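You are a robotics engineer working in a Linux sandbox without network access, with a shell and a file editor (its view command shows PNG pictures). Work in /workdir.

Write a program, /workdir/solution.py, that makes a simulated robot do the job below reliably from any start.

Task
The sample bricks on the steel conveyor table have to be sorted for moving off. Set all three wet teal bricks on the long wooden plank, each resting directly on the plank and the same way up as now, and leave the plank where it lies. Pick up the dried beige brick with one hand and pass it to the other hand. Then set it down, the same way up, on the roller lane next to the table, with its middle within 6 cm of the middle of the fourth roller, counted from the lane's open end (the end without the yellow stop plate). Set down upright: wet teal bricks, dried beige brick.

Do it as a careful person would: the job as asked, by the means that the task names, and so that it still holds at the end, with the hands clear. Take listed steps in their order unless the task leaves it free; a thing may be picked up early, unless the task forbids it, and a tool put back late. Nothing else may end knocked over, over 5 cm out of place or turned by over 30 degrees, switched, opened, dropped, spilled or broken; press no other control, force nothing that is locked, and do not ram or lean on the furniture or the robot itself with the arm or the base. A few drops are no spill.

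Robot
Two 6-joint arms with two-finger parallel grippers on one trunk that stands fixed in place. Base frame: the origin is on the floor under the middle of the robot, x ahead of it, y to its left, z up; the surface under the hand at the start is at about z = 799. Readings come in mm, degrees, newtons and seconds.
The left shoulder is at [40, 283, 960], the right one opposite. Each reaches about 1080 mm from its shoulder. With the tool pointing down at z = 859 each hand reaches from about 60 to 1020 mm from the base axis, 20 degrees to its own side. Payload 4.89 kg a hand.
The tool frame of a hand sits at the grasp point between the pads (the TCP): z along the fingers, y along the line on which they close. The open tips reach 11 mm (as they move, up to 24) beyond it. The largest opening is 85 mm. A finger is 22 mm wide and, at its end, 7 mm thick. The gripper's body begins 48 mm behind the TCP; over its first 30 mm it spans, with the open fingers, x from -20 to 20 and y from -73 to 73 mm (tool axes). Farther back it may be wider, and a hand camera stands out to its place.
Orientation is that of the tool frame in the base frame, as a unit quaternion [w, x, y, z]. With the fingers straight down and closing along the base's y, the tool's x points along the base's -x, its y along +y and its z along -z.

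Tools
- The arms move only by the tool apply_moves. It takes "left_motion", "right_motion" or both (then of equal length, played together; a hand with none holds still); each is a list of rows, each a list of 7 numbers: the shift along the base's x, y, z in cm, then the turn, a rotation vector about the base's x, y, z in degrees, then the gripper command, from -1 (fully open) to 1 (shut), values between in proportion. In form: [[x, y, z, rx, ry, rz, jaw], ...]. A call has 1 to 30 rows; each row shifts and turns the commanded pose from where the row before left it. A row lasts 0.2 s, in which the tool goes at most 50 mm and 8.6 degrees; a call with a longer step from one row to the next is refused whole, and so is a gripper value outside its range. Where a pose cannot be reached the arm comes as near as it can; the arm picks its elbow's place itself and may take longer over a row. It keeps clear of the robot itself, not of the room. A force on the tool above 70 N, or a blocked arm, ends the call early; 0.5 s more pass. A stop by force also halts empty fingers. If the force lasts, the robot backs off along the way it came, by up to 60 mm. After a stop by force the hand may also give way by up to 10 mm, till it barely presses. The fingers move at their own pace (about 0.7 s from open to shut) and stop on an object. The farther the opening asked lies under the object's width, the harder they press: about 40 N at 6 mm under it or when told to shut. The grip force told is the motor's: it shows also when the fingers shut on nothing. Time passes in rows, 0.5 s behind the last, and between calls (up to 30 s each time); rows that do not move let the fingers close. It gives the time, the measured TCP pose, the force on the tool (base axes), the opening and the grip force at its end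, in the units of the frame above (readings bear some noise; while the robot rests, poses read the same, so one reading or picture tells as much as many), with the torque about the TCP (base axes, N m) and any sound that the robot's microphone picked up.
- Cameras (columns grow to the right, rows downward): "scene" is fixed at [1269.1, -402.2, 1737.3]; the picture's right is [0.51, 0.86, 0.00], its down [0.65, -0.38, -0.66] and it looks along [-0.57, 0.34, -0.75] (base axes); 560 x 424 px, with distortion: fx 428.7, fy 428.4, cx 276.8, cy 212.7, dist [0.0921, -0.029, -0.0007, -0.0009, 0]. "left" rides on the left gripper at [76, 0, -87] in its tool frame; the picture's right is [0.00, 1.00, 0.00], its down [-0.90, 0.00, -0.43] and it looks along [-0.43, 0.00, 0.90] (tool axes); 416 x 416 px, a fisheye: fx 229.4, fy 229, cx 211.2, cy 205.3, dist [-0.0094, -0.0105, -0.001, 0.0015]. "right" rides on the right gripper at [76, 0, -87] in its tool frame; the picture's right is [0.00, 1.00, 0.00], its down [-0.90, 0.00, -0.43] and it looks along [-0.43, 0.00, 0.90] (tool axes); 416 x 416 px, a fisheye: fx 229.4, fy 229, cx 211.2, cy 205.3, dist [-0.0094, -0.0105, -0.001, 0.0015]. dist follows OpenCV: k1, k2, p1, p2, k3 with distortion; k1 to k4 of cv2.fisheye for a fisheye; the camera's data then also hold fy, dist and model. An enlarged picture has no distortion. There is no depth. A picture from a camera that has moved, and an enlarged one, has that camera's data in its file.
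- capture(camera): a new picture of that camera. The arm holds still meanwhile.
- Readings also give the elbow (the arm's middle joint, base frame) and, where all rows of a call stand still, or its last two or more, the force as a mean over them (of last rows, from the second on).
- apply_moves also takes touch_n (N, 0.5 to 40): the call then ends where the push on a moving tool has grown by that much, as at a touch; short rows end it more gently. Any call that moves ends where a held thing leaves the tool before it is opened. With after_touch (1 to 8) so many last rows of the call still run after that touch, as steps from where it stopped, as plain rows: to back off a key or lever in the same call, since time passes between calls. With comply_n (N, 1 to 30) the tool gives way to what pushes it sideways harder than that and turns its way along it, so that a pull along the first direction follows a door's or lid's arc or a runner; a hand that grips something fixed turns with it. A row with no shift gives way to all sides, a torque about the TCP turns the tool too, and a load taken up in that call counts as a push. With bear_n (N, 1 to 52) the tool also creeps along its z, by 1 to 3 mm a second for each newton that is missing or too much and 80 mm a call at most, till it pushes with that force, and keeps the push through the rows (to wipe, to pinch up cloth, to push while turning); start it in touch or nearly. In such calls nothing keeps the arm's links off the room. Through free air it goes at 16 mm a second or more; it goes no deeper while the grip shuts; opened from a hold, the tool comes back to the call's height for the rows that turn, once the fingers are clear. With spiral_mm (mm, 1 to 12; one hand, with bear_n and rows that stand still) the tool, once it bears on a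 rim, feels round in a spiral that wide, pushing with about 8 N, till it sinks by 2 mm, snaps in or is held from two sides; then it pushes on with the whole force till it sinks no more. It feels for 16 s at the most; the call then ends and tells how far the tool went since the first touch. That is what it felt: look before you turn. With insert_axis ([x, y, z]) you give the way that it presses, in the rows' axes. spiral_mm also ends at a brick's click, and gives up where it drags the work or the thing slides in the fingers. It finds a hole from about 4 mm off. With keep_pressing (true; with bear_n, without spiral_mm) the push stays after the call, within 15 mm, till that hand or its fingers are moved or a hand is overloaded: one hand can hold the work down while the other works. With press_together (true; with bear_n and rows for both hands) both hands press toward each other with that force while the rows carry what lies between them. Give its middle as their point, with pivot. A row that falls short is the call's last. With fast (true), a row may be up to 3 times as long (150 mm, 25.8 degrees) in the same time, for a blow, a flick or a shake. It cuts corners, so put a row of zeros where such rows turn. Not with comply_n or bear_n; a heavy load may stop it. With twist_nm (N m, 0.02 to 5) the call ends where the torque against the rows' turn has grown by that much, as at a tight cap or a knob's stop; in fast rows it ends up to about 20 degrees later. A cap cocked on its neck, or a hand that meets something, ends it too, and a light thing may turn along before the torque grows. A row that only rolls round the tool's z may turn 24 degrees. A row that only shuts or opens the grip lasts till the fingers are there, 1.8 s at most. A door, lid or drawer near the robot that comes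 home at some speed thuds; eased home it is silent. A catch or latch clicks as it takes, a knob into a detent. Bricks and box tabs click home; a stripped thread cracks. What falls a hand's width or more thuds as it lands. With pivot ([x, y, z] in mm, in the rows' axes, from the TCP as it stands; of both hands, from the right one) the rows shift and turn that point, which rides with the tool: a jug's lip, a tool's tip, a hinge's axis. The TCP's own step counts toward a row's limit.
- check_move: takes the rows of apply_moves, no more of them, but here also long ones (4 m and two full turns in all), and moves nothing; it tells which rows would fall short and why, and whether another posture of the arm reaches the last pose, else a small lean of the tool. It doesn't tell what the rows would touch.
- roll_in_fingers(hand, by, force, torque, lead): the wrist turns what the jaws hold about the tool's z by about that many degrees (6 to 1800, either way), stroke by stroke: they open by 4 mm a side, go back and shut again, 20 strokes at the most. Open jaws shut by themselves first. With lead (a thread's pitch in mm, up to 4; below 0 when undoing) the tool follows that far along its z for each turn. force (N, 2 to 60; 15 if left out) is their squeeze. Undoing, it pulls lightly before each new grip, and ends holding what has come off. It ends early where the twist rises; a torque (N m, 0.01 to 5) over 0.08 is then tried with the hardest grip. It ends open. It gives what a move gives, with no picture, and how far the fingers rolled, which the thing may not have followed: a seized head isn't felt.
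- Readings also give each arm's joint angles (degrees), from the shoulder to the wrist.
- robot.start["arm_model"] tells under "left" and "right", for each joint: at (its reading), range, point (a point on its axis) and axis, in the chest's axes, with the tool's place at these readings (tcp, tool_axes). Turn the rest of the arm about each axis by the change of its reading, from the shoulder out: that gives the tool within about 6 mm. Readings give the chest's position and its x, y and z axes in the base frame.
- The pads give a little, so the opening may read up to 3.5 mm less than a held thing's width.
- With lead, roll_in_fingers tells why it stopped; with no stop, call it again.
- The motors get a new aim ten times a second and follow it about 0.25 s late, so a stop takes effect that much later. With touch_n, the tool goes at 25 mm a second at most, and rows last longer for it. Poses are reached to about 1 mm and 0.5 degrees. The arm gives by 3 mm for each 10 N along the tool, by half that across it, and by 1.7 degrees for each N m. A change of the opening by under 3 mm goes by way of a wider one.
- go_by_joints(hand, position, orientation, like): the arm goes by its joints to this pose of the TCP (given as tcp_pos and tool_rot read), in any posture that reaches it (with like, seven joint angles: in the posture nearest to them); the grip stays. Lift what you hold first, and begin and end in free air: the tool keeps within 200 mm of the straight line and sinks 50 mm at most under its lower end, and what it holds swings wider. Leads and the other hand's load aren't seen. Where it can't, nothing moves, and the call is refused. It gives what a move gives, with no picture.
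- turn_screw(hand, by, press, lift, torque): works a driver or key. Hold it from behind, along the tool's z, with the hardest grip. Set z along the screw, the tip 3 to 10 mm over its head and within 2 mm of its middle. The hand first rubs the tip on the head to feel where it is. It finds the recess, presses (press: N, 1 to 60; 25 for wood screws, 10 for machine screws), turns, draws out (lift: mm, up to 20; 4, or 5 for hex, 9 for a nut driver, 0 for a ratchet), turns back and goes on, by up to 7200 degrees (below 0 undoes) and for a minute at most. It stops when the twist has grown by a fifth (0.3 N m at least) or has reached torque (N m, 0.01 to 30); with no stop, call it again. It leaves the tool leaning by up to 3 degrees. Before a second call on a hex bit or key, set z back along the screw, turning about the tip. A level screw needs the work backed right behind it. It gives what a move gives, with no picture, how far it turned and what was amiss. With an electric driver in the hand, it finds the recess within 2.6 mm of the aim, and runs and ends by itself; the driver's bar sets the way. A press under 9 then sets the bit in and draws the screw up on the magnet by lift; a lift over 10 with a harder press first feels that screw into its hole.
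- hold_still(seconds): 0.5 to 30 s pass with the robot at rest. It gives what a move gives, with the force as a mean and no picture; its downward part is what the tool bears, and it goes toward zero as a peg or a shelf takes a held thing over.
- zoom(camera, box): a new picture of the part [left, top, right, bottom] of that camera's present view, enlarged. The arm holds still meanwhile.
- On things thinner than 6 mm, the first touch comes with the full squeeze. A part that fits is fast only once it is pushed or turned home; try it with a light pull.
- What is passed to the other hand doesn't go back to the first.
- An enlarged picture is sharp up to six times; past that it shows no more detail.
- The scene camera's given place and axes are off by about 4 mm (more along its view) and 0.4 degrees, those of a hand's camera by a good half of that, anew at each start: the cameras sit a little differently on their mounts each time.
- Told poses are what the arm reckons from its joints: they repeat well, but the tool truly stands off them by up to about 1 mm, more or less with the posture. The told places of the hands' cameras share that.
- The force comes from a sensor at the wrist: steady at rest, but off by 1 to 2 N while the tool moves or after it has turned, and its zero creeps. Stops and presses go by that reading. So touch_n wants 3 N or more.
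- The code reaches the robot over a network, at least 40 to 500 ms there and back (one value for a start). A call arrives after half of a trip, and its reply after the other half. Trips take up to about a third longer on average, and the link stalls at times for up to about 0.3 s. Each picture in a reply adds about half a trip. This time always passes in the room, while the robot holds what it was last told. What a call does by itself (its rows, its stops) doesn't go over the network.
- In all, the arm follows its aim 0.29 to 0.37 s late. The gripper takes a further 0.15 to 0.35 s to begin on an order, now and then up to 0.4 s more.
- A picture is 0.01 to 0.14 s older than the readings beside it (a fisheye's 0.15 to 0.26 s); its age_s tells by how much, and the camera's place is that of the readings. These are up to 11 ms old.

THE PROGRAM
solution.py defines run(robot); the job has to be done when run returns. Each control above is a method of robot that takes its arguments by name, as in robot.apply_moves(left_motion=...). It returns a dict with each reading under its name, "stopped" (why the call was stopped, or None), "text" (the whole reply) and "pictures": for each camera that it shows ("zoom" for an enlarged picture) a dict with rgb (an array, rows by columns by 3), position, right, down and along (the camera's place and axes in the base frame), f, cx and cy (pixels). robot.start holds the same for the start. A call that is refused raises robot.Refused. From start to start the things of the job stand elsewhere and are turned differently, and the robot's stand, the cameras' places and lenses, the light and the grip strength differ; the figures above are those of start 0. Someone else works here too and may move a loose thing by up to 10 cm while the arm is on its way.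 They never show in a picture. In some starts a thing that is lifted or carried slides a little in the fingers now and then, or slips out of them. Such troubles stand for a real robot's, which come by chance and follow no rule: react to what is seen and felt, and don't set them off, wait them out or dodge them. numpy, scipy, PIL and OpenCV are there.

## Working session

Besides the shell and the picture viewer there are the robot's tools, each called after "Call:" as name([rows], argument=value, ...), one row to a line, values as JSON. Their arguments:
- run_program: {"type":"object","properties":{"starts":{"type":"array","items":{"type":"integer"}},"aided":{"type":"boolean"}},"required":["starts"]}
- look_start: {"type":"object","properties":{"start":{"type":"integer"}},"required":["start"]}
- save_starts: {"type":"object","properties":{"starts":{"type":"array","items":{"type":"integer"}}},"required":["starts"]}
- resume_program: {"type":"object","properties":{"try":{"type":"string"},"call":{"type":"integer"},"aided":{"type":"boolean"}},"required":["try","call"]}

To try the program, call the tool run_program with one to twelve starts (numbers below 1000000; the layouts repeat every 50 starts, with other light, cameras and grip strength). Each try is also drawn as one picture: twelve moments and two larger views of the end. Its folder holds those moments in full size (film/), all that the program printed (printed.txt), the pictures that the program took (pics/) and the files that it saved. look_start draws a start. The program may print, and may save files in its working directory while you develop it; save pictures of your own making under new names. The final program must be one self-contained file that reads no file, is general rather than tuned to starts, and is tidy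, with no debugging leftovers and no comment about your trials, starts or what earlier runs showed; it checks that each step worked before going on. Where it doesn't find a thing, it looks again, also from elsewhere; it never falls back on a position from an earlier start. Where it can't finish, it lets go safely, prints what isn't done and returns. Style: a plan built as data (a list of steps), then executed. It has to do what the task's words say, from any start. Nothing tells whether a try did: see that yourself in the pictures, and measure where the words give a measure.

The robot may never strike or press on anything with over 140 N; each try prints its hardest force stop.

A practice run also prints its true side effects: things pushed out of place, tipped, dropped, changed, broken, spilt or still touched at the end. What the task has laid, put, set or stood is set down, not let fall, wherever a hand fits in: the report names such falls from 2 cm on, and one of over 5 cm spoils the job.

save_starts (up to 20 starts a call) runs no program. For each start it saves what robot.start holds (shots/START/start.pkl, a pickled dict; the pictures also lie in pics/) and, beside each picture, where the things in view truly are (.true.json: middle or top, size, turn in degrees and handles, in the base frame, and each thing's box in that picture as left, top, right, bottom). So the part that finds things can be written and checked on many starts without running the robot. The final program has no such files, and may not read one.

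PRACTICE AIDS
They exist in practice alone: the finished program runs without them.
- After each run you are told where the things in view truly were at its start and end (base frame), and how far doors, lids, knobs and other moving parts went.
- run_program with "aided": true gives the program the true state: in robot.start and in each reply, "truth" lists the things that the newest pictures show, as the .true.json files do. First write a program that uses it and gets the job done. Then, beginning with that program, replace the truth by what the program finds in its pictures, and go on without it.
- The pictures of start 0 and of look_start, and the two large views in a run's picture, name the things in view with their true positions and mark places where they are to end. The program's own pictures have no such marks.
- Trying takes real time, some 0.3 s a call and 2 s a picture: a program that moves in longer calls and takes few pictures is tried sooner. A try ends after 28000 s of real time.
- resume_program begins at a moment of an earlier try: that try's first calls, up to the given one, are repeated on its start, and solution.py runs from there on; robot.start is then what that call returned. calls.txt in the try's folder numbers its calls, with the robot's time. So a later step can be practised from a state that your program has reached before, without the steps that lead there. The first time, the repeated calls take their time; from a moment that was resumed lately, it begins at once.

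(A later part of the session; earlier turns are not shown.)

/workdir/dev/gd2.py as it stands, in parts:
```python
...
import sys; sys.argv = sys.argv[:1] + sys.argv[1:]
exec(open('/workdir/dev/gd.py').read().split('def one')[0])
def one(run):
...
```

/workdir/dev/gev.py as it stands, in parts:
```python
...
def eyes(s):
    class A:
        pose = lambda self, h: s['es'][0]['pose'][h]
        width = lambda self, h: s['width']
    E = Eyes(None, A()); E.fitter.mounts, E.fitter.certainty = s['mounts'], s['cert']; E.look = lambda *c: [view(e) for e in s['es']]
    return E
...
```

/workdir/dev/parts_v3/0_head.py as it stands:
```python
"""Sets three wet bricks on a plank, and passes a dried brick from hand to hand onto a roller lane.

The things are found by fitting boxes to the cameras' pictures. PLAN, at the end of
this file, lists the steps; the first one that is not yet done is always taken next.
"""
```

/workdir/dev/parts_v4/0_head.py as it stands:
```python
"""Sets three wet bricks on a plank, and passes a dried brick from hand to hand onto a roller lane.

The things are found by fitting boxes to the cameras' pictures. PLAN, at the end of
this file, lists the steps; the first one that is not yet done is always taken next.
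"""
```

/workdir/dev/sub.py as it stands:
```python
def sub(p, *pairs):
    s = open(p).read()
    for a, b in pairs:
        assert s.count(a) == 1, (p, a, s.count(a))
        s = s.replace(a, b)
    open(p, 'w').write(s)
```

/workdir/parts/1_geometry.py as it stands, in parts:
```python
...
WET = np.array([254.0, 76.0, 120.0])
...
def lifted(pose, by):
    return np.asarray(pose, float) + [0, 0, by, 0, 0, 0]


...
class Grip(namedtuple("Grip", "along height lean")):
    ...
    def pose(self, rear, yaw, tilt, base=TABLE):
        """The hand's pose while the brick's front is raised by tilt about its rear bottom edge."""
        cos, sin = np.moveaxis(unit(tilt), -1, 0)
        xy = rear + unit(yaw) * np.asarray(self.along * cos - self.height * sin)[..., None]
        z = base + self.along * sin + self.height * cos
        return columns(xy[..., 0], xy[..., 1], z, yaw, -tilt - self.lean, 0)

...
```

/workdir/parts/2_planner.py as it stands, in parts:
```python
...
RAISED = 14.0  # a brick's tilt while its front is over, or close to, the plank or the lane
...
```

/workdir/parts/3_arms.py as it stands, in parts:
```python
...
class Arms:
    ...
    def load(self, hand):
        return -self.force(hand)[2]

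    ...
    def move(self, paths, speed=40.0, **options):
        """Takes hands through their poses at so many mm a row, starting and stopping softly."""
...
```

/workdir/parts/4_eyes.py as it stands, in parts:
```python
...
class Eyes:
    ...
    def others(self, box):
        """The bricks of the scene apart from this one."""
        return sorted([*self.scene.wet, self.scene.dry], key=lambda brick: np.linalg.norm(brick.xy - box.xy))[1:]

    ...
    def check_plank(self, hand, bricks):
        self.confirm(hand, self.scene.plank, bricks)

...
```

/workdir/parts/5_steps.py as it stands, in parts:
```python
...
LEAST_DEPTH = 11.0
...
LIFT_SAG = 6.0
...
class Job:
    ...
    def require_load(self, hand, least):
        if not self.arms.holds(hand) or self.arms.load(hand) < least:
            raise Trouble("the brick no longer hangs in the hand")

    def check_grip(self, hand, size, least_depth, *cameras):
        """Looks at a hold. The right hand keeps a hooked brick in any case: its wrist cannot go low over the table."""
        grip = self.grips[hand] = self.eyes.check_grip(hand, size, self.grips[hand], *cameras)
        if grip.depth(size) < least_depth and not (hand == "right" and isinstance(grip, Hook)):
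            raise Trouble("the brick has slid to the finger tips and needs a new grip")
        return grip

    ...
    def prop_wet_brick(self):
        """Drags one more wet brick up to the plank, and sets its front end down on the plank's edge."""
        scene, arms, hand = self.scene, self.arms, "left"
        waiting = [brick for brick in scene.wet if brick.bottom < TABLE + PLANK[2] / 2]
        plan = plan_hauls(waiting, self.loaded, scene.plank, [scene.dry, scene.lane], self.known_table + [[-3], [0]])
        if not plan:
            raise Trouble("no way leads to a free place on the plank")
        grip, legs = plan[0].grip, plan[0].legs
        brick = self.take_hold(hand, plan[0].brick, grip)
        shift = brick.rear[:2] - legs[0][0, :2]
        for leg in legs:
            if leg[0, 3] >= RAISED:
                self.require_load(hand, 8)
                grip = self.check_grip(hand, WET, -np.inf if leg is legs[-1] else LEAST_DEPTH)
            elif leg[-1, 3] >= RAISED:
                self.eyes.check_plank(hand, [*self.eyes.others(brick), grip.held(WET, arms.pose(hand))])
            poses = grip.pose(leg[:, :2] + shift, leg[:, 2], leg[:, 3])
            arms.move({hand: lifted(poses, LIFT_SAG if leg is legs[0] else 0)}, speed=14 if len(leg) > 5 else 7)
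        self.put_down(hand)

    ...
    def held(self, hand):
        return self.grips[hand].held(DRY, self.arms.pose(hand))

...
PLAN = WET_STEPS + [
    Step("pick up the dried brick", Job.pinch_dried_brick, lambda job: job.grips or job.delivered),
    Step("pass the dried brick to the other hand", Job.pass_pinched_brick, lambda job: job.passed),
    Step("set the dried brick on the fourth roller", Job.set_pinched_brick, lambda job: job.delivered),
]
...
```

```bash
cd /workdir; python3 - <<'E'
import sys; sys.path.insert(0,'/workdir/dev')
from sub import sub
sub('/workdir/parts/5_steps.py',
 ('''            if leg[0, 3] >= RAISED:
                self.require_load(hand, 8)
                grip = self.check_grip(hand, WET, -np.inf if leg is legs[-1] else LEAST_DEPTH)
            elif leg[-1, 3] >= RAISED:
                self.eyes.check_plank(hand, [*self.eyes.others(brick), grip.held(WET, arms.pose(hand))])
            poses = grip.pose(leg[:, :2] + shift, leg[:, 2], leg[:, 3])
            arms.move({hand: lifted(poses, LIFT_SAG if leg is legs[0] else 0)}, speed=14 if len(leg) > 5 else 7)
''', '''            starts_raised, ends_raised = leg[[0, -1], 3] >= RAISED
            if starts_raised:
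                self.require_load(hand, 8)
            if starts_raised or ends_raised:
                grip = self.check_grip(hand, WET, -np.inf if leg is legs[-1] else LEAST_DEPTH)
            if ends_raised and not starts_raised:
                self.eyes.check_plank(hand, [*self.eyes.others(brick), grip.held(WET, arms.pose(hand))])
            sag = LIFT_SAG - arms.load(hand) * arms.GIVE[2] if ends_raised or leg is legs[0] else 0
            poses = lifted(grip.pose(leg[:, :2] + shift, leg[:, 2], leg[:, 3]), sag)
            arms.move({hand: poses[-1:] if leg is legs[-1] else poses}, speed=14 if len(leg) > 5 else 7)
'''))
sub('/workdir/parts/0_head.py', ('''The things are found by fitting boxes to the cameras' pictures. PLAN, at the end of
this file, lists the steps; the first one that is not yet done is always taken next.
''', '''The bricks and the plank are found by fitting boxes to the cameras' pictures, the lane by its rollers.
The plans at the end of this file list the steps. Whenever the hands are empty the scene is looked over
anew, and the first step that it does not show as done is taken next.
'''))
E
sh dev/build.sh dev
```

```text
(no output)
```

Call:
run_program(starts=[152,103,105,120,129,113,117,121], aided=true)

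```text
start 152: the program crashed; ended at 563 s after 355 calls; force stops 0; side effects: none; picture: runs/034_start152/film.png
truly, at the start (base frame, mm): wet brick middle [587.0, 424.0, 860.0], turned 0.0 degrees; wooden plank middle [830.0, 425.0, 811.0], turned 0.0 degrees; wet brick middle [672.0, -43.0, 860.0], turned 19.0 degrees; wet brick middle [589.0, 255.0, 860.0], turned -16.0 degrees; dried brick middle [624.0, 696.0, 856.0], turned -104.0 degrees; roller lane top [570.0, -330.0, 800.0], turned -90.0 degrees; third lane roller middle [563.0, -330.0, 780.0], turned to 0.0 degrees (shut 0.0, open 360.0); second lane roller middle [519.0, -330.0, 780.0], turned to 0.0 degrees (shut 0.0, open 360.0); fourth lane roller middle [607.0, -330.0, 780.0], turned to 0.0 degrees (shut 0.0, open 360.0); first lane roller middle [475.0, -330.0, 780.0], turned to 0.0 degrees (shut 0.0, open 360.0); fifth lane roller middle [651.0, -330.0, 780.0], turned to 0.0 degrees (shut 0.0, open 360.0); sixth lane roller middle [695.0, -330.0, 780.0], turned to 0.0 degrees (shut 0.0, open 360.0); seventh lane roller middle [739.0, -330.0, 780.0], turned to 0.0 degrees (shut 0.0, open 360.0)
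truly, at the end (base frame, mm): wet brick middle [812.0, 423.0, 882.0], turned 0.0 degrees; wooden plank middle [831.0, 425.0, 811.0], turned 0.0 degrees; wet brick middle [810.0, 139.0, 882.0], turned 179.0 degrees; wet brick middle [808.0, 288.0, 882.0], turned -1.0 degrees; dried brick middle [541.0, 602.0, 856.0], turned -171.0 degrees; roller lane top [570.0, -330.0, 800.0], turned -90.0 degrees; first lane roller middle [475.0, -330.0, 780.0], turned to 0.0 degrees (shut 0.0, open 360.0)
truly, parts that move: third lane roller turns from 0 (shut) to 360 (open) degrees: 0 at the start, 0 to 0 on the way, 0 at the end; second lane roller turns from 0 (shut) to 360 (open) degrees: 0 at the start, 0 to 0 on the way, 0 at the end; fourth lane roller turns from 0 (shut) to 360 (open) degrees: 0 at the start, 0 to 0 on the way, 0 at the end; first lane roller turns from 0 (shut) to 360 (open) degrees: 0 at the start, 0 to 0 on the way, 0 at the end; fifth lane roller turns from 0 (shut) to 360 (open) degrees: 0 at the start, 0 to 0 on the way, 0 at the end; sixth lane roller turns from 0 (shut) to 360 (open) degrees: 0 at the start, 0 to 0 on the way, 0 at the end; seventh lane roller turns from 0 (shut) to 360 (open) degrees: 0 at the start, 0 to 0 on the way, 0 at the end; eighth lane roller turns from 0 (shut) to 360 (open) degrees: 0 at the start, 0 to 0 on the way, 0 at the end
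While trying to prop the second wet brick on the plank: the brick has slid to the finger tips and needs a new grip
While trying to prop the third wet brick on the plank: stopped in row 15 (left hand): the held thing left the tool; the commanded 
While trying to pick up the dried brick: the brick no longer hangs in the hand
While trying to pick up the dried brick: the brick no longer hangs in the hand
Traceback (most recent call last):
  File "solution.py", line 1416, in run
    try: _run(robot)
         ~~~~^^^^^^^
  File "solution.py", line 1337, in run
    to_do[0].action(job)
    ~~~~~~~~~~~~~~~^^^^^
  File "solution.py", line 1289, in hook_dried_brick
    brick = self.take_hold(self.carrier, self.scene.dry.facing(0), HOOKS[self.carrier])
  File "solution.py", line 1062, in take_hold
    brick = self.eyes.check_brick(hand, brick)
  File "solution.py", line 956, in check_brick
    return self.confirm(hand, brick, self.others(brick))
           ~~~~~~~~~~~~^^^^^^^^^^^^^^^^^^^^^^^^^^^^^^^^^
  File "solution.py", line 949, in confirm
    better = [there for elsewhere, there in self.rated(views, guesses, boxes, plank) if elsewhere > rating + 0.06]
                                            ~~~~~~~~~~^^^^^^^^^^^^^^^^^^^^^^^^^^^^^^
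  File "solution.py", line 886, in rated
    fits = [self.fitter.fit(views, [resting(guess, plank)], [placing(guess)], boxes) for guess in guesses]
            ~~~~~~~~~~~~~~~^^^^^^^^^^^^^^^^^^^^^^^^^^^^^^^^^^^^^^^^^^^^^^^^^^^^^^^^^
  File "solution.py", line 787, in fit
    for view, n, edges in measure(reach):
                          ~~~~~~~^^^^^^^
  File "solution.py", line 779, in measure
    edges = find_edges(view, unpack(values, n)[0], box, reach, [*boxes, *fitted[:n], *fitted[n + 1:]])
  File "solution.py", line 733, in find_edges
    local, weights = edge_pieces(box, view.eye)
                     ~~~~~~~~~~~^^^^^^^^^^^^^^^
  File "solution.py", line 725, in edge_pieces
    return np.concatenate(pieces), np.array(weights)
           ~~~~~~~~~~~~~~^^^^^^^^
ValueError: need at least one array to concatenate

start 103: the program ran to its end; ended at 654 s after 386 calls; force stops 0; side effects: none; picture: runs/034_start103/film.png
truly, at the start (base frame, mm): wet brick middle [631.0, 475.0, 860.0], turned 29.0 degrees; wooden plank middle [903.0, 379.0, 811.0], turned 180.0 degrees; wet brick middle [696.0, -64.0, 860.0], turned -10.0 degrees; wet brick middle [683.0, 216.0, 860.0], turned 79.0 degrees; dried brick middle [648.0, 738.0, 856.0], turned 113.0 degrees; roller lane top [620.0, -330.0, 800.0], turned -90.0 degrees; second lane roller middle [569.0, -330.0, 780.0], turned to 0.0 degrees (shut 0.0, open 360.0); third lane roller middle [613.0, -330.0, 780.0], turned to 0.0 degrees (shut 0.0, open 360.0); first lane roller middle [525.0, -330.0, 780.0], turned to 0.0 degrees (shut 0.0, open 360.0); fourth lane roller middle [657.0, -330.0, 780.0], turned to 0.0 degrees (shut 0.0, open 360.0); fifth lane roller middle [701.0, -330.0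, 780.0], turned to 0.0 degrees (shut 0.0, open 360.0); sixth lane roller middle [745.0, -330.0, 780.0], turned to 0.0 degrees (shut 0.0, open 360.0); seventh lane roller middle [789.0, -330.0, 780.0], turned to 0.0 degrees (shut 0.0, open 360.0)
truly, at the end (base frame, mm): wet brick middle [884.0, 427.0, 882.0], turned -1.0 degrees; wooden plank middle [904.0, 379.0, 811.0], turned 180.0 degrees; wet brick middle [877.0, 78.0, 882.0], turned -1.0 degrees; wet brick middle [881.0, 283.0, 882.0], turned 179.0 degrees; dried brick middle [658.0, -318.0, 856.0], turned 180.0 degrees
truly, parts that move: second lane roller turns from 0 (shut) to 360 (open) degrees: 0 at the start, 0 to 0 on the way, 0 at the end; third lane roller turns from 0 (shut) to 360 (open) degrees: 0 at the start, 0 to 0 on the way, 0 at the end; first lane roller turns from 0 (shut) to 360 (open) degrees: 0 at the start, 0 to 0 on the way, 0 at the end; fourth lane roller turns from 0 (shut) to 360 (open) degrees: 0 at the start, 0 to 0 on the way, 0 at the end; fifth lane roller turns from 0 (shut) to 360 (open) degrees: 0 at the start, 0 to 0 on the way, 0 at the end; sixth lane roller turns from 0 (shut) to 360 (open) degrees: 0 at the start, 0 to 0 on the way, 0 at the end; seventh lane roller turns from 0 (shut) to 360 (open) degrees: 0 at the start, 0 to 0 on the way, 0 at the end; main switch turns from -45 (shut) to 45 (open) degrees: -45 at the start, -45 to -45 on the way, -45 at the end
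While trying to pick up the dried brick: stopped in row 21 (left hand): the held thing left the tool; the commanded pose is now th
While trying to pick up the dried brick: stopped in row 21 (left hand): the held thing left the tool; the commanded pose is now th
While trying to pass the dried brick to the other hand: the brick has slid to the finger tips and needs a new grip

start 105: the program crashed; ended at 505 s after 316 calls; force stops 0; side effects: plank was pushed out of place; dry brick was dragged, not carried; picture: runs/034_start105/film.png
truly, at the start (base frame, mm): wet brick middle [611.0, 358.0, 860.0], turned -23.0 degrees; wooden plank middle [955.0, 300.0, 811.0], turned 0.0 degrees; wet brick middle [730.0, -70.0, 860.0], turned -6.0 degrees; wet brick middle [634.0, 122.0, 860.0], turned 168.0 degrees; dried brick middle [678.0, 717.0, 856.0], turned 124.0 degrees; roller lane top [620.0, -330.0, 800.0], turned -90.0 degrees; third lane roller middle [613.0, -330.0, 780.0], turned to 0.0 degrees (shut 0.0, open 360.0); fourth lane roller middle [657.0, -330.0, 780.0], turned to 0.0 degrees (shut 0.0, open 360.0); second lane roller middle [569.0, -330.0, 780.0], turned to 0.0 degrees (shut 0.0, open 360.0); fifth lane roller middle [701.0, -330.0, 780.0], turned to 0.0 degrees (shut 0.0, open 360.0); first lane roller middle [525.0, -330.0, 780.0], turned to 0.0 degrees (shut 0.0, open 360.0); sixth lane roller middle [745.0, -330.0, 780.0], turned to 0.0 degrees (shut 0.0, open 360.0); seventh lane roller middle [789.0, -330.0, 780.0], turned to 0.0 degrees (shut 0.0, open 360.0); eighth lane roller middle [833.0, -330.0, 780.0], turned to 0.0 degrees (shut 0.0, open 360.0); ninth lane roller middle [877.0, -330.0, 780.0], turned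 to 0.0 degrees (shut 0.0, open 360.0); tenth lane roller middle [921.0, -330.0, 780.0], turned to 0.0 degrees (shut 0.0, open 360.0)
truly, at the end (base frame, mm): wet brick middle [1003.0, 402.0, 882.0], turned -1.0 degrees; wooden plank middle [1017.0, 292.0, 811.0], turned -3.0 degrees; wet brick middle [980.0, 29.0, 882.0], turned -4.0 degrees; wet brick middle [991.0, 161.0, 882.0], turned 176.0 degrees; dried brick middle [555.0, 604.0, 856.0], turned 176.0 degrees; roller lane top [620.0, -330.0, 800.0], turned -90.0 degrees
truly, parts that move: third lane roller turns from 0 (shut) to 360 (open) degrees: 0 at the start, 0 to 0 on the way, 0 at the end; fourth lane roller turns from 0 (shut) to 360 (open) degrees: 0 at the start, 0 to 0 on the way, 0 at the end; second lane roller turns from 0 (shut) to 360 (open) degrees: 0 at the start, 0 to 0 on the way, 0 at the end; fifth lane roller turns from 0 (shut) to 360 (open) degrees: 0 at the start, 0 to 0 on the way, 0 at the end; first lane roller turns from 0 (shut) to 360 (open) degrees: 0 at the start, 0 to 0 on the way, 0 at the end; sixth lane roller turns from 0 (shut) to 360 (open) degrees: 0 at the start, 0 to 0 on the way, 0 at the end; seventh lane roller turns from 0 (shut) to 360 (open) degrees: 0 at the start, 0 to 0 on the way, 0 at the end; eighth lane roller turns from 0 (shut) to 360 (open) degrees: 0 at the start, 0 to 0 on the way, 0 at the end
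While trying to pick up the dried brick: stopped in row 21 (left hand): the held thing left the tool; the commanded pose is now th
While trying to pick up the dried brick: stopped in row 21 (left hand): the held thing left the tool; the commanded pose is now th
Traceback (most recent call last):
  File "solution.py", line 1416, in run
    try: _run(robot)
         ~~~~^^^^^^^
  File "solution.py", line 1337, in run
    to_do[0].action(job)
    ~~~~~~~~~~~~~~~^^^^^
  File "solution.py", line 1289, in hook_dried_brick
    brick = self.take_hold(self.carrier, self.scene.dry.facing(0), HOOKS[self.carrier])
  File "solution.py", line 1064, in take_hold
    brick = self.eyes.check_brick(hand, brick)
  File "solution.py", line 956, in check_brick
    return self.confirm(hand, brick, self.others(brick))
           ~~~~~~~~~~~~^^^^^^^^^^^^^^^^^^^^^^^^^^^^^^^^^
  File "solution.py", line 949, in confirm
    better = [there for elsewhere, there in self.rated(views, guesses, boxes, plank) if elsewhere > rating + 0.06]
                                            ~~~~~~~~~~^^^^^^^^^^^^^^^^^^^^^^^^^^^^^^
  File "solution.py", line 886, in rated
    fits = [self.fitter.fit(views, [resting(guess, plank)], [placing(guess)], boxes) for guess in guesses]
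            ~~~~~~~~~~~~~~~^^^^^^^^^^^^^^^^^^^^^^^^^^^^^^^^^^^^^^^^^^^^^^^^^^^^^^^^^
  File "solution.py", line 787, in fit
    for view, n, edges in measure(reach):
                          ~~~~~~~^^^^^^^
  File "solution.py", line 779, in measure
    edges = find_edges(view, unpack(values, n)[0], box, reach, [*boxes, *fitted[:n], *fitted[n + 1:]])
  File "solution.py", line 733, in find_edges
    local, weights = edge_pieces(box, view.eye)
                     ~~~~~~~~~~~^^^^^^^^^^^^^^^
  File "solution.py", line 725, in edge_pieces
    return np.concatenate(pieces), np.array(weights)
           ~~~~~~~~~~~~~~^^^^^^^^
ValueError: need at least one array to concatenate

start 120: the program ran to its end; ended at 535 s after 336 calls; force stops 0; side effects: none; picture: runs/034_start120/film.png
truly, at the start (base frame, mm): wet brick middle [571.0, 460.0, 860.0], turned 14.0 degrees; wooden plank middle [823.0, 307.0, 811.0], turned 178.0 degrees; wet brick middle [585.0, -9.0, 860.0], turned -72.0 degrees; wet brick middle [547.0, 305.0, 860.0], turned 164.0 degrees; dried brick middle [547.0, 710.0, 856.0], turned -153.0 degrees; roller lane top [570.0, -330.0, 800.0], turned -90.0 degrees; fifth lane roller middle [651.0, -330.0, 780.0], turned to 0.0 degrees (shut 0.0, open 360.0); fourth lane roller middle [607.0, -330.0, 780.0], turned to 0.0 degrees (shut 0.0, open 360.0); sixth lane roller middle [695.0, -330.0, 780.0], turned to 0.0 degrees (shut 0.0, open 360.0); third lane roller middle [563.0, -330.0, 780.0], turned to 0.0 degrees (shut 0.0, open 360.0); seventh lane roller middle [739.0, -330.0, 780.0], turned to 0.0 degrees (shut 0.0, open 360.0); second lane roller middle [519.0, -330.0, 780.0], turned to 0.0 degrees (shut 0.0, open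 360.0); eighth lane roller middle [783.0, -330.0, 780.0], turned to 0.0 degrees (shut 0.0, open 360.0); first lane roller middle [475.0, -330.0, 780.0], turned to 0.0 degrees (shut 0.0, open 360.0); ninth lane roller middle [827.0, -330.0, 780.0], turned to 0.0 degrees (shut 0.0, open 360.0); tenth lane roller middle [871.0, -330.0, 780.0], turned to 0.0 degrees (shut 0.0, open 360.0)
truly, at the end (base frame, mm): wet brick middle [807.0, 444.0, 882.0], turned -2.0 degrees; wooden plank middle [824.0, 307.0, 811.0], turned 178.0 degrees; wet brick middle [794.0, 134.0, 882.0], turned -3.0 degrees; wet brick middle [801.0, 315.0, 882.0], turned 178.0 degrees; dried brick middle [604.0, -319.0, 856.0], turned -179.0 degrees; first lane roller middle [475.0, -330.0, 780.0], turned to -0.0 degrees (shut 0.0, open 360.0)
truly, parts that move: fifth lane roller turns from 0 (shut) to 360 (open) degrees: 0 at the start, 0 to 0 on the way, -0 at the end; fourth lane roller turns from 0 (shut) to 360 (open) degrees: 0 at the start, 0 to 0 on the way, -0 at the end; sixth lane roller turns from 0 (shut) to 360 (open) degrees: 0 at the start, 0 to 0 on the way, -0 at the end; third lane roller turns from 0 (shut) to 360 (open) degrees: 0 at the start, 0 to 0 on the way, -0 at the end; seventh lane roller turns from 0 (shut) to 360 (open) degrees: 0 at the start, 0 to 0 on the way, -0 at the end; second lane roller turns from 0 (shut) to 360 (open) degrees: 0 at the start, 0 to 0 on the way, -0 at the end; eighth lane roller turns from 0 (shut) to 360 (open) degrees: 0 at the start, 0 to 0 on the way, -0 at the end; first lane roller turns from 0 (shut) to 360 (open) degrees: 0 at the start, 0 to 0 on the way, -0 at the end
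While trying to pick up the dried brick: stopped in row 21 (left hand): the held thing left the tool; the commanded pose is now th
While trying to pick up the dried brick: stopped in row 21 (left hand): the held thing left the tool; the commanded pose is now th

start 129: the program ran to its end; ended at 511 s after 282 calls; force stops 0; side effects: none; picture: runs/034_start129/film.png
truly, at the start (base frame, mm): wet brick middle [504.0, 474.0, 860.0], turned 26.0 degrees; wooden plank middle [794.0, 342.0, 811.0], turned 177.0 degrees; wet brick middle [579.0, -44.0, 860.0], turned -75.0 degrees; wet brick middle [517.0, 174.0, 860.0], turned -17.0 degrees; dried brick middle [586.0, 721.0, 856.0], turned -68.0 degrees; roller lane top [520.0, -380.0, 800.0], turned -90.0 degrees; fifth lane roller middle [601.0, -380.0, 780.0], turned to 0.0 degrees (shut 0.0, open 360.0); sixth lane roller middle [645.0, -380.0, 780.0], turned to 0.0 degrees (shut 0.0, open 360.0); fourth lane roller middle [557.0, -380.0, 780.0], turned to 0.0 degrees (shut 0.0, open 360.0); seventh lane roller middle [689.0, -380.0, 780.0], turned to 0.0 degrees (shut 0.0, open 360.0); third lane roller middle [513.0, -380.0, 780.0], turned to 0.0 degrees (shut 0.0, open 360.0); eighth lane roller middle [733.0, -380.0, 780.0], turned to 0.0 degrees (shut 0.0, open 360.0); second lane roller middle [469.0, -380.0, 780.0], turned to 0.0 degrees (shut 0.0, open 360.0); ninth lane roller middle [777.0, -380.0, 780.0], turned to 0.0 degrees (shut 0.0, open 360.0); first lane roller middle [425.0, -380.0, 780.0], turned to 0.0 degrees (shut 0.0, open 360.0); tenth lane roller middle [821.0, -380.0, 780.0], turned to 0.0 degrees (shut 0.0, open 360.0)
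truly, at the end (base frame, mm): wet brick middle [776.0, 401.0, 882.0], turned -3.0 degrees; wooden plank middle [795.0, 342.0, 811.0], turned 177.0 degrees; wet brick middle [757.0, 63.0, 882.0], turned -3.0 degrees; wet brick middle [765.0, 190.0, 882.0], turned -3.0 degrees; dried brick middle [550.0, -384.0, 856.0], turned 180.0 degrees; first lane roller middle [425.0, -380.0, 780.0], turned to 0.0 degrees (shut 0.0, open 360.0); second lane roller middle [469.0, -380.0, 780.0], turned to 0.0 degrees (shut 0.0, open 360.0); third lane roller middle [513.0, -380.0, 780.0], turned to 0.0 degrees (shut 0.0, open 360.0)
truly, parts that move: fifth lane roller turns from 0 (shut) to 360 (open) degrees: 0 at the start, 0 to 0 on the way, 0 at the end; sixth lane roller turns from 0 (shut) to 360 (open) degrees: 0 at the start, 0 to 0 on the way, 0 at the end; fourth lane roller turns from 0 (shut) to 360 (open) degrees: 0 at the start, 0 to 0 on the way, 0 at the end; seventh lane roller turns from 0 (shut) to 360 (open) degrees: 0 at the start, 0 to 0 on the way, 0 at the end; third lane roller turns from 0 (shut) to 360 (open) degrees: 0 at the start, 0 to 0 on the way, 0 at the end; eighth lane roller turns from 0 (shut) to 360 (open) degrees: 0 at the start, 0 to 0 on the way, 0 at the end; second lane roller turns from 0 (shut) to 360 (open) degrees: 0 at the start, 0 to 0 on the way, 0 at the end; ninth lane roller turns from 0 (shut) to 360 (open) degrees: 0 at the start, 0 to 0 on the way, 0 at the end

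start 113: the program ran to its end; ended at 477 s after 286 calls; force stops 0; side effects: none; picture: runs/034_start113/film.png
truly, at the start (base frame, mm): wet brick middle [641.0, 312.0, 860.0], turned 31.0 degrees; wooden plank middle [880.0, 261.0, 811.0], turned 0.0 degrees; wet brick middle [604.0, 24.0, 860.0], turned -5.0 degrees; wet brick middle [620.0, 131.0, 860.0], turned 0.0 degrees; dried brick middle [596.0, 528.0, 856.0], turned -33.0 degrees; roller lane top [620.0, -330.0, 800.0], turned -90.0 degrees; third lane roller middle [613.0, -330.0, 780.0], turned to 0.0 degrees (shut 0.0, open 360.0); fourth lane roller middle [657.0, -330.0, 780.0], turned to 0.0 degrees (shut 0.0, open 360.0); second lane roller middle [569.0, -330.0, 780.0], turned to 0.0 degrees (shut 0.0, open 360.0); fifth lane roller middle [701.0, -330.0, 780.0], turned to 0.0 degrees (shut 0.0, open 360.0); first lane roller middle [525.0, -330.0, 780.0], turned to 0.0 degrees (shut 0.0, open 360.0); sixth lane roller middle [745.0, -330.0, 780.0], turned to 0.0 degrees (shut 0.0, open 360.0); seventh lane roller middle [789.0, -330.0, 780.0], turned to 0.0 degrees (shut 0.0, open 360.0); eighth lane roller middle [833.0, -330.0, 780.0], turned to 0.0 degrees (shut 0.0, open 360.0); ninth lane roller middle [877.0, -330.0, 780.0], turned to 0.0 degrees (shut 0.0, open 360.0); tenth lane roller middle [921.0, -330.0, 780.0], turned to 0.0 degrees (shut 0.0, open 360.0)
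truly, at the end (base frame, mm): wet brick middle [859.0, 263.0, 882.0], turned 0.0 degrees; wooden plank middle [881.0, 261.0, 811.0], turned 0.0 degrees; wet brick middle [862.0, 4.0, 882.0], turned 0.0 degrees; wet brick middle [862.0, 131.0, 882.0], turned 0.0 degrees; dried brick middle [659.0, -328.0, 856.0], turned -180.0 degrees
truly, parts that move: third lane roller turns from 0 (shut) to 360 (open) degrees: 0 at the start, 0 to 0 on the way, 0 at the end; fourth lane roller turns from 0 (shut) to 360 (open) degrees: 0 at the start, 0 to 0 on the way, 0 at the end; second lane roller turns from 0 (shut) to 360 (open) degrees: 0 at the start, 0 to 0 on the way, 0 at the end; fifth lane roller turns from 0 (shut) to 360 (open) degrees: 0 at the start, 0 to 0 on the way, 0 at the end; first lane roller turns from 0 (shut) to 360 (open) degrees: 0 at the start, 0 to 0 on the way, 0 at the end; sixth lane roller turns from 0 (shut) to 360 (open) degrees: 0 at the start, 0 to 0 on the way, 0 at the end; seventh lane roller turns from 0 (shut) to 360 (open) degrees: 0 at the start, 0 to 0 on the way, 0 at the end; eighth lane roller turns from 0 (shut) to 360 (open) degrees: 0 at the start, 0 to 0 on the way, 0 at the end

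start 117: the program ran to its end; ended at 548 s after 288 calls; force stops 0; side effects: none; picture: runs/034_start117/film.png
truly, at the start (base frame, mm): wet brick middle [515.0, 287.0, 860.0], turned 167.0 degrees; wooden plank middle [780.0, 217.0, 811.0], turned 0.0 degrees; wet brick middle [520.0, -93.0, 860.0], turned 0.0 degrees; wet brick middle [508.0, 33.0, 860.0], turned -5.0 degrees; dried brick middle [566.0, 599.0, 856.0], turned -76.0 degrees; roller lane top [520.0, -330.0, 800.0], turned -90.0 degrees; fourth lane roller middle [557.0, -330.0, 780.0], turned to 0.0 degrees (shut 0.0, open 360.0); fifth lane roller middle [601.0, -330.0, 780.0], turned to 0.0 degrees (shut 0.0, open 360.0); third lane roller middle [513.0, -330.0, 780.0], turned to 0.0 degrees (shut 0.0, open 360.0); sixth lane roller middle [645.0, -330.0, 780.0], turned to 0.0 degrees (shut 0.0, open 360.0); second lane roller middle [469.0, -330.0, 780.0], turned to 0.0 degrees (shut 0.0, open 360.0); seventh lane roller middle [689.0, -330.0, 780.0], turned to 0.0 degrees (shut 0.0, open 360.0); first lane roller middle [425.0, -330.0, 780.0], turned to 0.0 degrees (shut 0.0, open 360.0); eighth lane roller middle [733.0, -330.0, 780.0], turned to 0.0 degrees (shut 0.0, open 360.0); ninth lane roller middle [777.0, -330.0, 780.0], turned to 0.0 degrees (shut 0.0, open 360.0)
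truly, at the end (base frame, mm): wet brick middle [759.0, 313.0, 882.0], turned 180.0 degrees; wooden plank middle [781.0, 217.0, 811.0], turned 0.0 degrees; wet brick middle [761.0, -63.0, 882.0], turned -1.0 degrees; wet brick middle [760.0, 113.0, 882.0], turned 0.0 degrees; dried brick middle [556.0, -328.0, 856.0], turned -180.0 degrees; first lane roller middle [425.0, -330.0, 780.0], turned to 0.0 degrees (shut 0.0, open 360.0); second lane roller middle [469.0, -330.0, 780.0], turned to 0.0 degrees (shut 0.0, open 360.0)
truly, parts that move: fourth lane roller turns from 0 (shut) to 360 (open) degrees: 0 at the start, 0 to 0 on the way, 0 at the end; fifth lane roller turns from 0 (shut) to 360 (open) degrees: 0 at the start, 0 to 0 on the way, 0 at the end; third lane roller turns from 0 (shut) to 360 (open) degrees: 0 at the start, 0 to 0 on the way, 0 at the end; sixth lane roller turns from 0 (shut) to 360 (open) degrees: 0 at the start, 0 to 0 on the way, 0 at the end; second lane roller turns from 0 (shut) to 360 (open) degrees: 0 at the start, 0 to 0 on the way, 0 at the end; seventh lane roller turns from 0 (shut) to 360 (open) degrees: 0 at the start, 0 to 0 on the way, 0 at the end; first lane roller turns from 0 (shut) to 360 (open) degrees: 0 at the start, 0 to 0 on the way, 0 at the end; eighth lane roller turns from 0 (shut) to 360 (open) degrees: 0 at the start, 0 to 0 on the way, 0 at the end

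start 121: the program ran to its end; ended at 540 s after 338 calls; force stops 0; side effects: none; picture: runs/034_start121/film.png
truly, at the start (base frame, mm): wet brick middle [602.0, 373.0, 860.0], turned -169.0 degrees; wooden plank middle [830.0, 358.0, 811.0], turned 0.0 degrees; wet brick middle [551.0, 12.0, 860.0], turned -133.0 degrees; wet brick middle [570.0, 228.0, 860.0], turned 0.0 degrees; dried brick middle [605.0, 600.0, 856.0], turned -161.0 degrees; roller lane top [570.0, -380.0, 800.0], turned -90.0 degrees; sixth lane roller middle [695.0, -380.0, 780.0], turned to 0.0 degrees (shut 0.0, open 360.0); fifth lane roller middle [651.0, -380.0, 780.0], turned to 0.0 degrees (shut 0.0, open 360.0); seventh lane roller middle [739.0, -380.0, 780.0], turned to 0.0 degrees (shut 0.0, open 360.0); fourth lane roller middle [607.0, -380.0, 780.0], turned to 0.0 degrees (shut 0.0, open 360.0); eighth lane roller middle [783.0, -380.0, 780.0], turned to 0.0 degrees (shut 0.0, open 360.0); third lane roller middle [563.0, -380.0, 780.0], turned to 0.0 degrees (shut 0.0, open 360.0); ninth lane roller middle [827.0, -380.0, 780.0], turned to 0.0 degrees (shut 0.0, open 360.0); second lane roller middle [519.0, -380.0, 780.0], turned to 0.0 degrees (shut 0.0, open 360.0); tenth lane roller middle [871.0, -380.0, 780.0], turned to 0.0 degrees (shut 0.0, open 360.0); first lane roller middle [475.0, -380.0, 780.0], turned to 0.0 degrees (shut 0.0, open 360.0)
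truly, at the end (base frame, mm): wet brick middle [811.0, 347.0, 882.0], turned 180.0 degrees; wooden plank middle [831.0, 358.0, 811.0], turned 0.0 degrees; wet brick middle [811.0, 81.0, 882.0], turned -1.0 degrees; wet brick middle [811.0, 228.0, 882.0], turned 0.0 degrees; dried brick middle [608.0, -370.0, 856.0], turned 180.0 degrees; first lane roller middle [475.0, -380.0, 780.0], turned to -0.0 degrees (shut 0.0, open 360.0); second lane roller middle [519.0, -380.0, 780.0], turned to -0.0 degrees (shut 0.0, open 360.0)
truly, parts that move: sixth lane roller turns from 0 (shut) to 360 (open) degrees: 0 at the start, 0 to 0 on the way, -0 at the end; fifth lane roller turns from 0 (shut) to 360 (open) degrees: 0 at the start, 0 to 0 on the way, -0 at the end; seventh lane roller turns from 0 (shut) to 360 (open) degrees: 0 at the start, 0 to 0 on the way, -0 at the end; fourth lane roller turns from 0 (shut) to 360 (open) degrees: 0 at the start, 0 to 0 on the way, -0 at the end; eighth lane roller turns from 0 (shut) to 360 (open) degrees: 0 at the start, 0 to 0 on the way, -0 at the end; third lane roller turns from 0 (shut) to 360 (open) degrees: 0 at the start, 0 to 0 on the way, -0 at the end; ninth lane roller turns from 0 (shut) to 360 (open) degrees: 0 at the start, 0 to 0 on the way, -0 at the end; second lane roller turns from 0 (shut) to 360 (open) degrees: 0 at the start, 0 to 0 on the way, -0 at the end
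While trying to pick up the dried brick: the brick has slid to the finger tips and needs a new grip
While trying to pick up the dried brick: the brick has slid to the finger tips and needs a new grip
```

```bash
cd /workdir; grep -v relax runs/034_start105/trace.txt | cut -c1-200 | sed -n '1,62p'
```

```text
11 survey [611.1 359.1 860. ] y-24 e1 | [729.8 -70.  860. ] y-6 e0 | [633.6 122.5 860. ] y-12 e1 | [678.5 718.9 856.5] y-57 e2 | [957.3 300.5 811. ] y-0 e2 r4 [ 652. -328.] F0 [-2 -4 -3] [0 0 0]
   plan ['c476 y359 -24>106 n5 up10 s0', 'c433 y122 -12>-155 n5 up10 s0', 'c1340 y-70 -6>-302 n5 up10 s12']
31 close_on l [712 315 896 -24   0   0] F [-2 -4  0] w 75.9 g 21 | [611 358 860] y-23 t0 in [-110   -1  -36] 
32 prop_wet l [712 315 896 -23   0   0] F [  1  -6 -10] w 75.9 g 21 | [611 358 860] y-23 t0 in [-110   -1  -36] 
37 prop_wet l [841 410 897  -1   1   0] F [-16   1  -3] w 75.9 g 20 | [731 411 860] y-1 t0 in [-109    0  -39] 
   grip left [236.6  95.5  -1.3]  true [237.1  97.1  -0.9]
41 prop_wet l [817 408 952  -1 -13   0] F [ -6   0 -24] w 75.9 g 21 | [718 410 888] y-1 t13 in [-111    0  -41] 
   grip left [237.6  98.3  -1.1]  true [238.2  99.9  -0.4]
44 prop_wet l [874 407 952   0 -13   0] F [ -7  -1 -24] w 75.9 g 21 | [772 407 884] y0 t12 in [-115    0  -43] 
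   grip left [240.3 104.4   1. ]  true [241.  105.2   1. ]
46 prop_wet l [895 406 933   0  -7   0] F [-11  -2 -17] w 75.9 g 21 | [785 406 873] y0 t6 in [-117   -1  -45] 
67 survey [786.4 407.3 872.8] y-1 t6 e2 | [633.6 122.8 860. ] y-12 e1 | [729.3 -69.8 860. ] y-6 e1 | [679.7 719.4 856.5] y-57 e3 | [956.8 300.2 811. ] y-1 e2 r4 [ 652. -328.] F0 [-3 -4 -5] [0 0 0]
83 close_on l [679 408 898  -1 -18   0] F [ 0 -3  0] w 75.9 g 21 | [785 406 873] y0 t6 in [ 93   0 -57] 
86 push_wet l [688 408 921  -1 -11   0] F [  0  -1 -22] w 75.9 g 20 | [791 407 883] y-1 t0 in [ 93   0 -57] 
   grip left [22.1 95.  11.7]  true [23.4 97.7 11.3]
90 push_wet l [759 408 922   0 -12   0] F [-14   0   1] w 75.9 g 21 | [826 407 875] y-1 t7 in [ 56  -1 -60] 
   grip left [ 23.7 100.4  13. ]  true [ 66.  115.3   4.9]
93 push_wet l [836 406 922  -1 -13   0] F [-15   0  -1] w 75.9 g 21 | [891 404 876] y-1 t7 in [ 43  -1 -57] 
111 survey [729.1 -70.3 860. ] y-7 e1 | [892.3 404.9 875.8] y-2 t7 e2 | [633.3 122.6 860. ] y-12 e1 | [679.5 718.7 856.5] y-57 e2 | [1017.7  291.9  811. ] y-4 e2 r4 [ 652. -328.] F0 [-1 -3 -3] [0 0 0]
128 close_on l [784 408 900  -2 -19   0] F [-1 -3  0] w 75.9 g 21 | [891 404 876] y-1 t7 in [ 93   0 -58] 
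131 push_wet l [795 408 919  -2 -11   0] F [-9 -2 -9] w 75.9 g 20 | [898 404 882] y-2 t0 in [ 94  -1 -57] 
   grip left [22.  97.3 10.8]  true [23.7 97.3 11.1]
134 push_wet l [848 408 920  -2 -11   0] F [-12   1  -8] w 75.9 g 21 | [950 403 882] y-2 t0 in [ 93  -1 -57] 
   grip left [22.5 97.2 10.8]  true [24.6 97.9 10.9]
137 push_wet l [901 405 920  -1 -11   0] F [-13   0  -5] w 75.9 g 21 | [1003  402  882] y-1 t0 in [ 93  -1 -56] 
154 survey [1004.5  401.7  882. ] y-2 e2 | [729.2 -70.9 860. ] y-6 e1 | [633.3 122.  860. ] y-12 e1 | [679.4 718.6 856.5] y-57 e2 | [1017.9  291.9  811. ] y-4 e2 r4 [ 652. -328.] F0 [-2 -3 -5] [0 0 0]
   plan ['c844 y122 -12>-133 n5 up10 s12', 'c1407 y-71 -6>-266 n5 up10 s12']
172 close_on l [742 100 898 -12 -12   0] F [-2 -4  1] w 75.9 g 21 | [634 122 860] y168 t0 in [-116    0  -14] 
173 prop_wet l [742 100 898 -12 -11   0] F [-5 -5 -9] w 75.9 g 21 | [634 122 860] y168 t0 in [-115   -1  -15] 
177 prop_wet l [792 223 899  14 -11   0] F [-13  -5  -8] w 75.9 g 21 | [685 196 860] y-166 t0 in [-116    0  -16] 
181 prop_wet l [900 169 899  -4 -12   1] F [-13   2  -5] w 75.9 g 20 | [788 177 860] y176 t0 in [-117    0  -15] 
   grip left [237.7  97.1  11.3]  true [238.9  99.1  11.8]
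186 prop_wet l [874 170 955  -4 -25   0] F [ -3   1 -23] w 75.9 g 20 | [774 177 887] y176 t13 in [-120    0  -19] 
   grip left [239.6 101.4  11.5]  true [239.9 104.1  12.2]
188 prop_wet l [929 165 956  -3 -26   0] F [ -6   0 -24] w 75.9 g 20 | [815 171 875] y177 t7 in [-138    0  -23] 
   grip left [247.8 103.3  13. ]  true [250.1 126.   18.8]
191 prop_wet l [954 163 946  -3 -20   0] F [-15   1   3] w 75.9 g 20 | [825 171 872] y177 t6 in [-147    0  -26] 
210 survey [729.8 -69.7 860. ] y-6 e0 | [825.7 171.9 872.1] y-4 t6 e1 | [1005.1  403.2  882. ] y-2 e2 | [678.8 719.9 856.5] y-56 e3 | [1018.6  293.   811. ] y-4 e3 r4 [ 652. -328.] F0 [-2 -4 -5] [0 0 
227 close_on l [719 177 899  -3 -18   0] F [-1 -3  1] w 75.9 g 21 | [825 171 872] y177 t6 in [ 93   0 -58] 
229 push_wet l [726 179 915  -4 -11   0] F [ -5   0 -18] w 75.9 g 21 | [829 172 879] y176 t1 in [ 94   0 -55] 
   grip left [23.1 96.5  9.6]  true [24.9 97.5 10.1]
233 push_wet l [807 173 921  -3  -9   0] F [-12   1 -12] w 75.9 g 20 | [909 167 882] y176 t0 in [ 95   0 -55] 
   grip left [23.7 96.1  9.5]  true [24.7 98.7  9.3]
236 push_wet l [889 168 921  -4 -10   0] F [-13   2  -7] w 75.9 g 21 | [990 161 882] y176 t0 in [ 94   0 -56] 
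255 survey [991.4 161.4 882. ] y-4 e1 | [1004.8  402.9  882. ] y-2 e2 | [730.2 -70.2 860. ] y-6 e0 | [678.5 719.1 856.5] y-57 e2 | [1018.7  293.   811. ] y-3 e3 r4 [ 652. -328.] F0 [-1 -3 -4] [0 0 0]
   plan ['c1411 y-70 -6>-265 n5 up10 s12']
273 close_on l [841 -82 897  -6 -12   0] F [ 2 -5 -1] w 75.9 g 20 | [730 -70 860] y-6 t0 in [-117    0  -13] 
274 prop_wet l [841 -82 897  -6 -12   0] F [-2 -4 -8] w 75.9 g 22 | [730 -70 860] y-6 t0 in [-117    0  -14] 
280 prop_wet l [692  80 899  30 -12   0] F [  3  -4 -11] w 75.9 g 20 | [597  24 860] y30 t0 in [-116    0  -15] 
286 prop_wet l [766 194 901  34 -12   0] F [-2  5 -7] w 75.9 g 21 | [675 132 860] y34 t0 in [-116    0  -17] 
292 prop_wet l [887  36 902  -4 -12   0] F [-12  -1  -3] w 75.9 g 21 | [777  44 860] y-4 t0 in [-117    0  -18] 
   grip left [236.7  99.6  11.5]  true [237.6 101.9  12. ]
296 prop_wet l [862  38 956  -4 -25   0] F [ -4   0 -23] w 75.9 g 21 | [763  44 887] y-4 t13 in [-119    0  -20] 
   grip left [238.6 102.4  11.5]  true [239.2 105.4  12.3]
299 prop_wet l [921  34 957  -3 -26   0] F [ -5   0 -23] w 75.9 g 21 | [813  40 880] y-3 t9 in [-131    0  -22] 
   grip left [245.2 117.   15.9]  true [245.6 119.   16.7]
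301 prop_wet l [943  31 950  -3 -22   0] F [-14   1 -11] w 75.9 g 21 | [827  38 873] y-4 t6 in [-136    0  -28] 
322 survey [991.3 161.7 882. ] y-4 e1 | [1005.2  402.9  882. ] y-2 e2 | [828.1  38.8 872.6] y-4 t6 e1 | [679.1 719.2 856.5] y-57 e2 | [1018.7  293.3  811. ] y-4 e3 r4 [ 652. -328.] F0 [-1 -3 -5] [ 0  
339 close_on l [722  45 900  -4 -18   0] F [-2 -3  2] w 75.9 g 21 | [827  38 873] y-3 t6 in [ 92   0 -58] 
342 push_wet l [729  46 915  -4 -11   0] F [ -7   1 -16] w 75.9 g 20 | [832  39 879] y-4 t2 in [ 95   0 -55] 
   grip left [23.4 97.5  8.9]  true [25.  99.4  8.9]
345 push_wet l [807  40 921  -4  -9   0] F [ -7  -1 -14] w 75.9 g 20 | [908  33 882] y-4 t0 in [ 94   0 -55] 
```

```bash
cd /workdir; grep -v 'relax\|release' runs/034_start152/trace.txt | cut -c1-200 | sed -n '18,72p'
```

```text
89 push_wet l [704 290 920  -1 -10   0] F [-14   0  -8] w 76.0 g 20 | [807 288 882] y-1 t0 in [ 95   0 -56] 
108 survey [671.6 -44.4 860. ] y19 e1 | [808.6 287.6 882. ] y-1 e1 | [587.7 425.2 860. ] y0 e1 | [625.2 698.  856.5] y77 e2 | [833.3 424.7 811. ] y-1 e3 r4 [ 616. -328.] F0 [ 0 -3  4] [0 0 0]
   plan ['c2328 y-44 19>-300 n11 up59 s12', 'c295 y425 0>-3 n5 up10 s0']
127 close_on l [776  -8 897  19 -12   0] F [ 1 -2  2] w 76.0 g 20 | [672 -43 860] y19 t0 in [-116    0  -13] 
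128 prop_wet l [776  -7 897  19 -12   0] F [ 2  1 -8] w 76.0 g 20 | [672 -43 860] y19 t0 in [-116    0  -14] 
134 prop_wet l [685  -3 900  18 -12   0] F [  2  -3 -10] w 76.0 g 20 | [581 -37 860] y18 t0 in [-116    0  -17] 
140 prop_wet l [696 175 902  45 -11   0] F [-10  -8  -4] w 76.0 g 19 | [618  98 860] y45 t0 in [-116    0  -20] 
   grip left [239.5 102.1  11.3]  true [236.5 102.3  11.4]
145 prop_wet l [682 161 961  45 -25   0] F [ -2  -2 -21] w 76.0 g 20 | [614  93 879] y45 t9 in [-122    0  -33] 
   grip left [237.8 121.3  15.3]  true [234.9 125.6  16.3]
!! While trying to prop the second wet brick on the plank: the brick has slid to the finger tips and needs a new grip
177 survey [808.6 288.1 882. ] y-1 e1 | [587.2 425.  860. ] y0 e1 | [615.3  94.5 860. ] y45 e1 | [624.8 698.  856.5] y76 e2 | [832.8 425.3 811. ] y-0 e3 r4 [ 616. -328.] F0 [ 0 -2  3] [0 0 0]
   plan ['c298 y425 0>-4 n5 up10 s0', 'c1334 y94 -135>-294 n6 up31 s0']
194 close_on l [698 425 895   0   0   0] F [-2 -5  1] w 76.0 g 20 | [587 424 860] y0 t0 in [-111    0  -35] 
195 prop_wet l [698 425 895   0   0   0] F [  2  -4 -10] w 76.0 g 20 | [587 424 860] y1 t0 in [-111   -1  -36] 
197 prop_wet l [720 426 895   0   0   0] F [-8  3 -8] w 76.0 g 19 | [608 426 860] y0 t0 in [-112    0  -36] 
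   grip left [238.3  94.7  -0.5]  true [239.   95.4  -0.3]
202 prop_wet l [695 421 953  -1 -13   0] F [ -4   2 -23] w 76.0 g 20 | [595 423 890] y-1 t14 in [-112    0  -39] 
   grip left [238.4  94.8  -1.8]  true [239.1  97.4  -0.8]
204 prop_wet l [751 423 948   0 -12   0] F [ -6   1 -23] w 76.0 g 20 | [650 423 886] y0 t13 in [-112    0  -40] 
   grip left [238.1  95.6  -1.5]  true [239.5  97.4  -1.2]
207 prop_wet l [769 423 923   0  -5   0] F [-10   0 -18] w 76.0 g 20 | [661 423 873] y0 t6 in [-112    0  -41] 
226 survey [615.6  94.4 860. ] y45 e1 | [809.7 287.4 882. ] y-1 e2 | [662.  424.2 872.8] y-0 t6 e2 | [625.  698.5 856.5] y77 e3 | [833.  424.6 811. ] y-0 e3 r4 [ 616. -328.] F0 [ 0 -2  4] [1 0 0]
242 close_on l [554 423 898  -1 -18   0] F [ 0 -4  0] w 76.0 g 20 | [661 423 873] y0 t6 in [ 93   1 -57] 
245 push_wet l [564 424 919   0 -11   0] F [ -5   0 -16] w 76.0 g 20 | [666 424 882] y0 t0 in [ 93   0 -56] 
   grip left [22.  96.8 11.4]  true [24.7 96.7 11.3]
248 push_wet l [635 424 919   0 -11   0] F [-11   0 -11] w 76.0 g 20 | [738 424 882] y0 t0 in [ 94   0 -56] 
   grip left [21.9 96.7 11.2]  true [24.1 97.3 10.9]
252 push_wet l [709 424 919   0 -11   0] F [-12   1  -9] w 76.0 g 19 | [812 423 882] y0 t0 in [ 94   0 -56] 
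270 survey [615.4  94.3 860. ] y45 e0 | [808.9 288.1 882. ] y-1 e1 | [812.8 423.5 882. ] y-0 e1 | [624.6 698.4 856.5] y76 e2 | [832.8 425.2 811. ] y-0 e74 r4 [ 616. -328.] F0 [ 0 -2  3] [0 0 0]
   plan ['c1334 y94 -135>-294 n6 up31 s0']
291 close_on l [ 537   16  895 -135    0    0] F [-3  4  0] w 76.0 g 20 | [615  94 860] y45 t0 in [-111    0  -35] 
292 prop_wet l [ 537   15  896 -135    0    0] F [ -4   0 -13] w 76.0 g 19 | [615  94 860] y45 t0 in [-111    0  -35] 
298 prop_wet l [ 369  -68  898 -140    0    0] F [-6  5 -8] w 76.0 g 19 | [455   4 860] y40 t0 in [-112    0  -38] 
303 prop_wet l [ 570 -113  900  -96    0    0] F [-6 -1  0] w 76.0 g 20 | [581  -3 860] y84 t0 in [-110    0  -40] 
309 prop_wet l [762 -30 901 -42   0   0] F [  1 -11   2] w 76.0 g 20 | [681  44 860] y137 t0 in [-110    0  -41] 
   grip left [236.1  95.3  -1.2]  true [236.8 100.8   0.1]
314 prop_wet l [738  -2 955 -42 -12   0] F [0 0 4] w 0.0 g 16 | [670  57 860] y138 t0 in [-108   -1  -74] STOP stopped in row 15 (left hand): the held thing left the tool; the commanded pose is now th
!! While trying to prop the third wet brick on the plank: stopped in row 15 (left hand): the held thing left the tool; the commanded pose is now the measured one
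329 survey [808.8 288.7 882. ] y-1 e1 | [670.3  57.  860. ] y-42 e0 | [813.1 424.1 882. ] y-0 e2 | [624.7 698.5 856.5] y77 e3 | [833.1 426.  811. ] y-1 e74 r4 [ 616. -328.] F0 [ 0 -3 11] [0 0 0]
   plan ['c520 y57 -42>-286 n4 up30 s0']
347 close_on l [754 -17 895 -42   0   0] F [-2 -4  1] w 76.0 g 20 | [670  57 860] y138 t0 in [-111    0  -35] 
   grip left [238.5  96.6   0.3]  true [238.4  94.9  -0.1]
352 prop_wet l [732   4 954 -42 -13   0] F [ -4   3 -23] w 76.0 g 19 | [658  69 891] y139 t15 in [-111    0  -38] 
   grip left [237.6  94.3  -1.9]  true [238.5  95.4  -1.5]
355 prop_wet l [776  68 952 -20 -12   0] F [  2  -2 -17] w 76.0 g 20 | [682 102 889] y160 t14 in [-111    0  -40] 
   grip left [237.8  95.5  -2.1]  true [238.8  97.2  -1.5]
358 prop_wet l [785 139 949  -1 -12   0] F [  3  -1 -16] w 76.0 g 20 | [685 140 886] y179 t13 in [-111   -1  -41] 
   grip left [237.7  97.6  -1.3]  true [238.8  99.3  -1.1]
360 prop_wet l [799 138 929  -1  -6   0] F [-10   1 -11] w 76.0 g 20 | [693 140 875] y179 t7 in [-111    0  -43] 
379 survey [693.5 140.1 875.3] y-1 t7 e1 | [809.2 288.2 882. ] y-1 e1 | [812.9 423.8 882. ] y-0 e1 | [624.6 698.3 856.5] y77 e2 | [833.2 425.8 811. ] y-0 e74 r4 [ 616. -328.] F0 [ 0 -2  6] [0 0 1]
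396 close_on l [586 142 899  -1 -19   0] F [-1 -5  0] w 76.0 g 20 | [693 140 875] y179 t7 in [ 93   0 -58] 
398 push_wet l [596 144 918  -2 -11   0] F [ -3  -3 -14] w 76.0 g 19 | [699 141 882] y178 t0 in [ 94   0 -55] 
   grip left [22.8 96.1 10.7]  true [24.2 96.2 11.1]
401 push_wet l [650 142 919  -1 -11   0] F [-15   0  -8] w 76.0 g 19 | [753 140 882] y179 t0 in [ 94   0 -55] 
```

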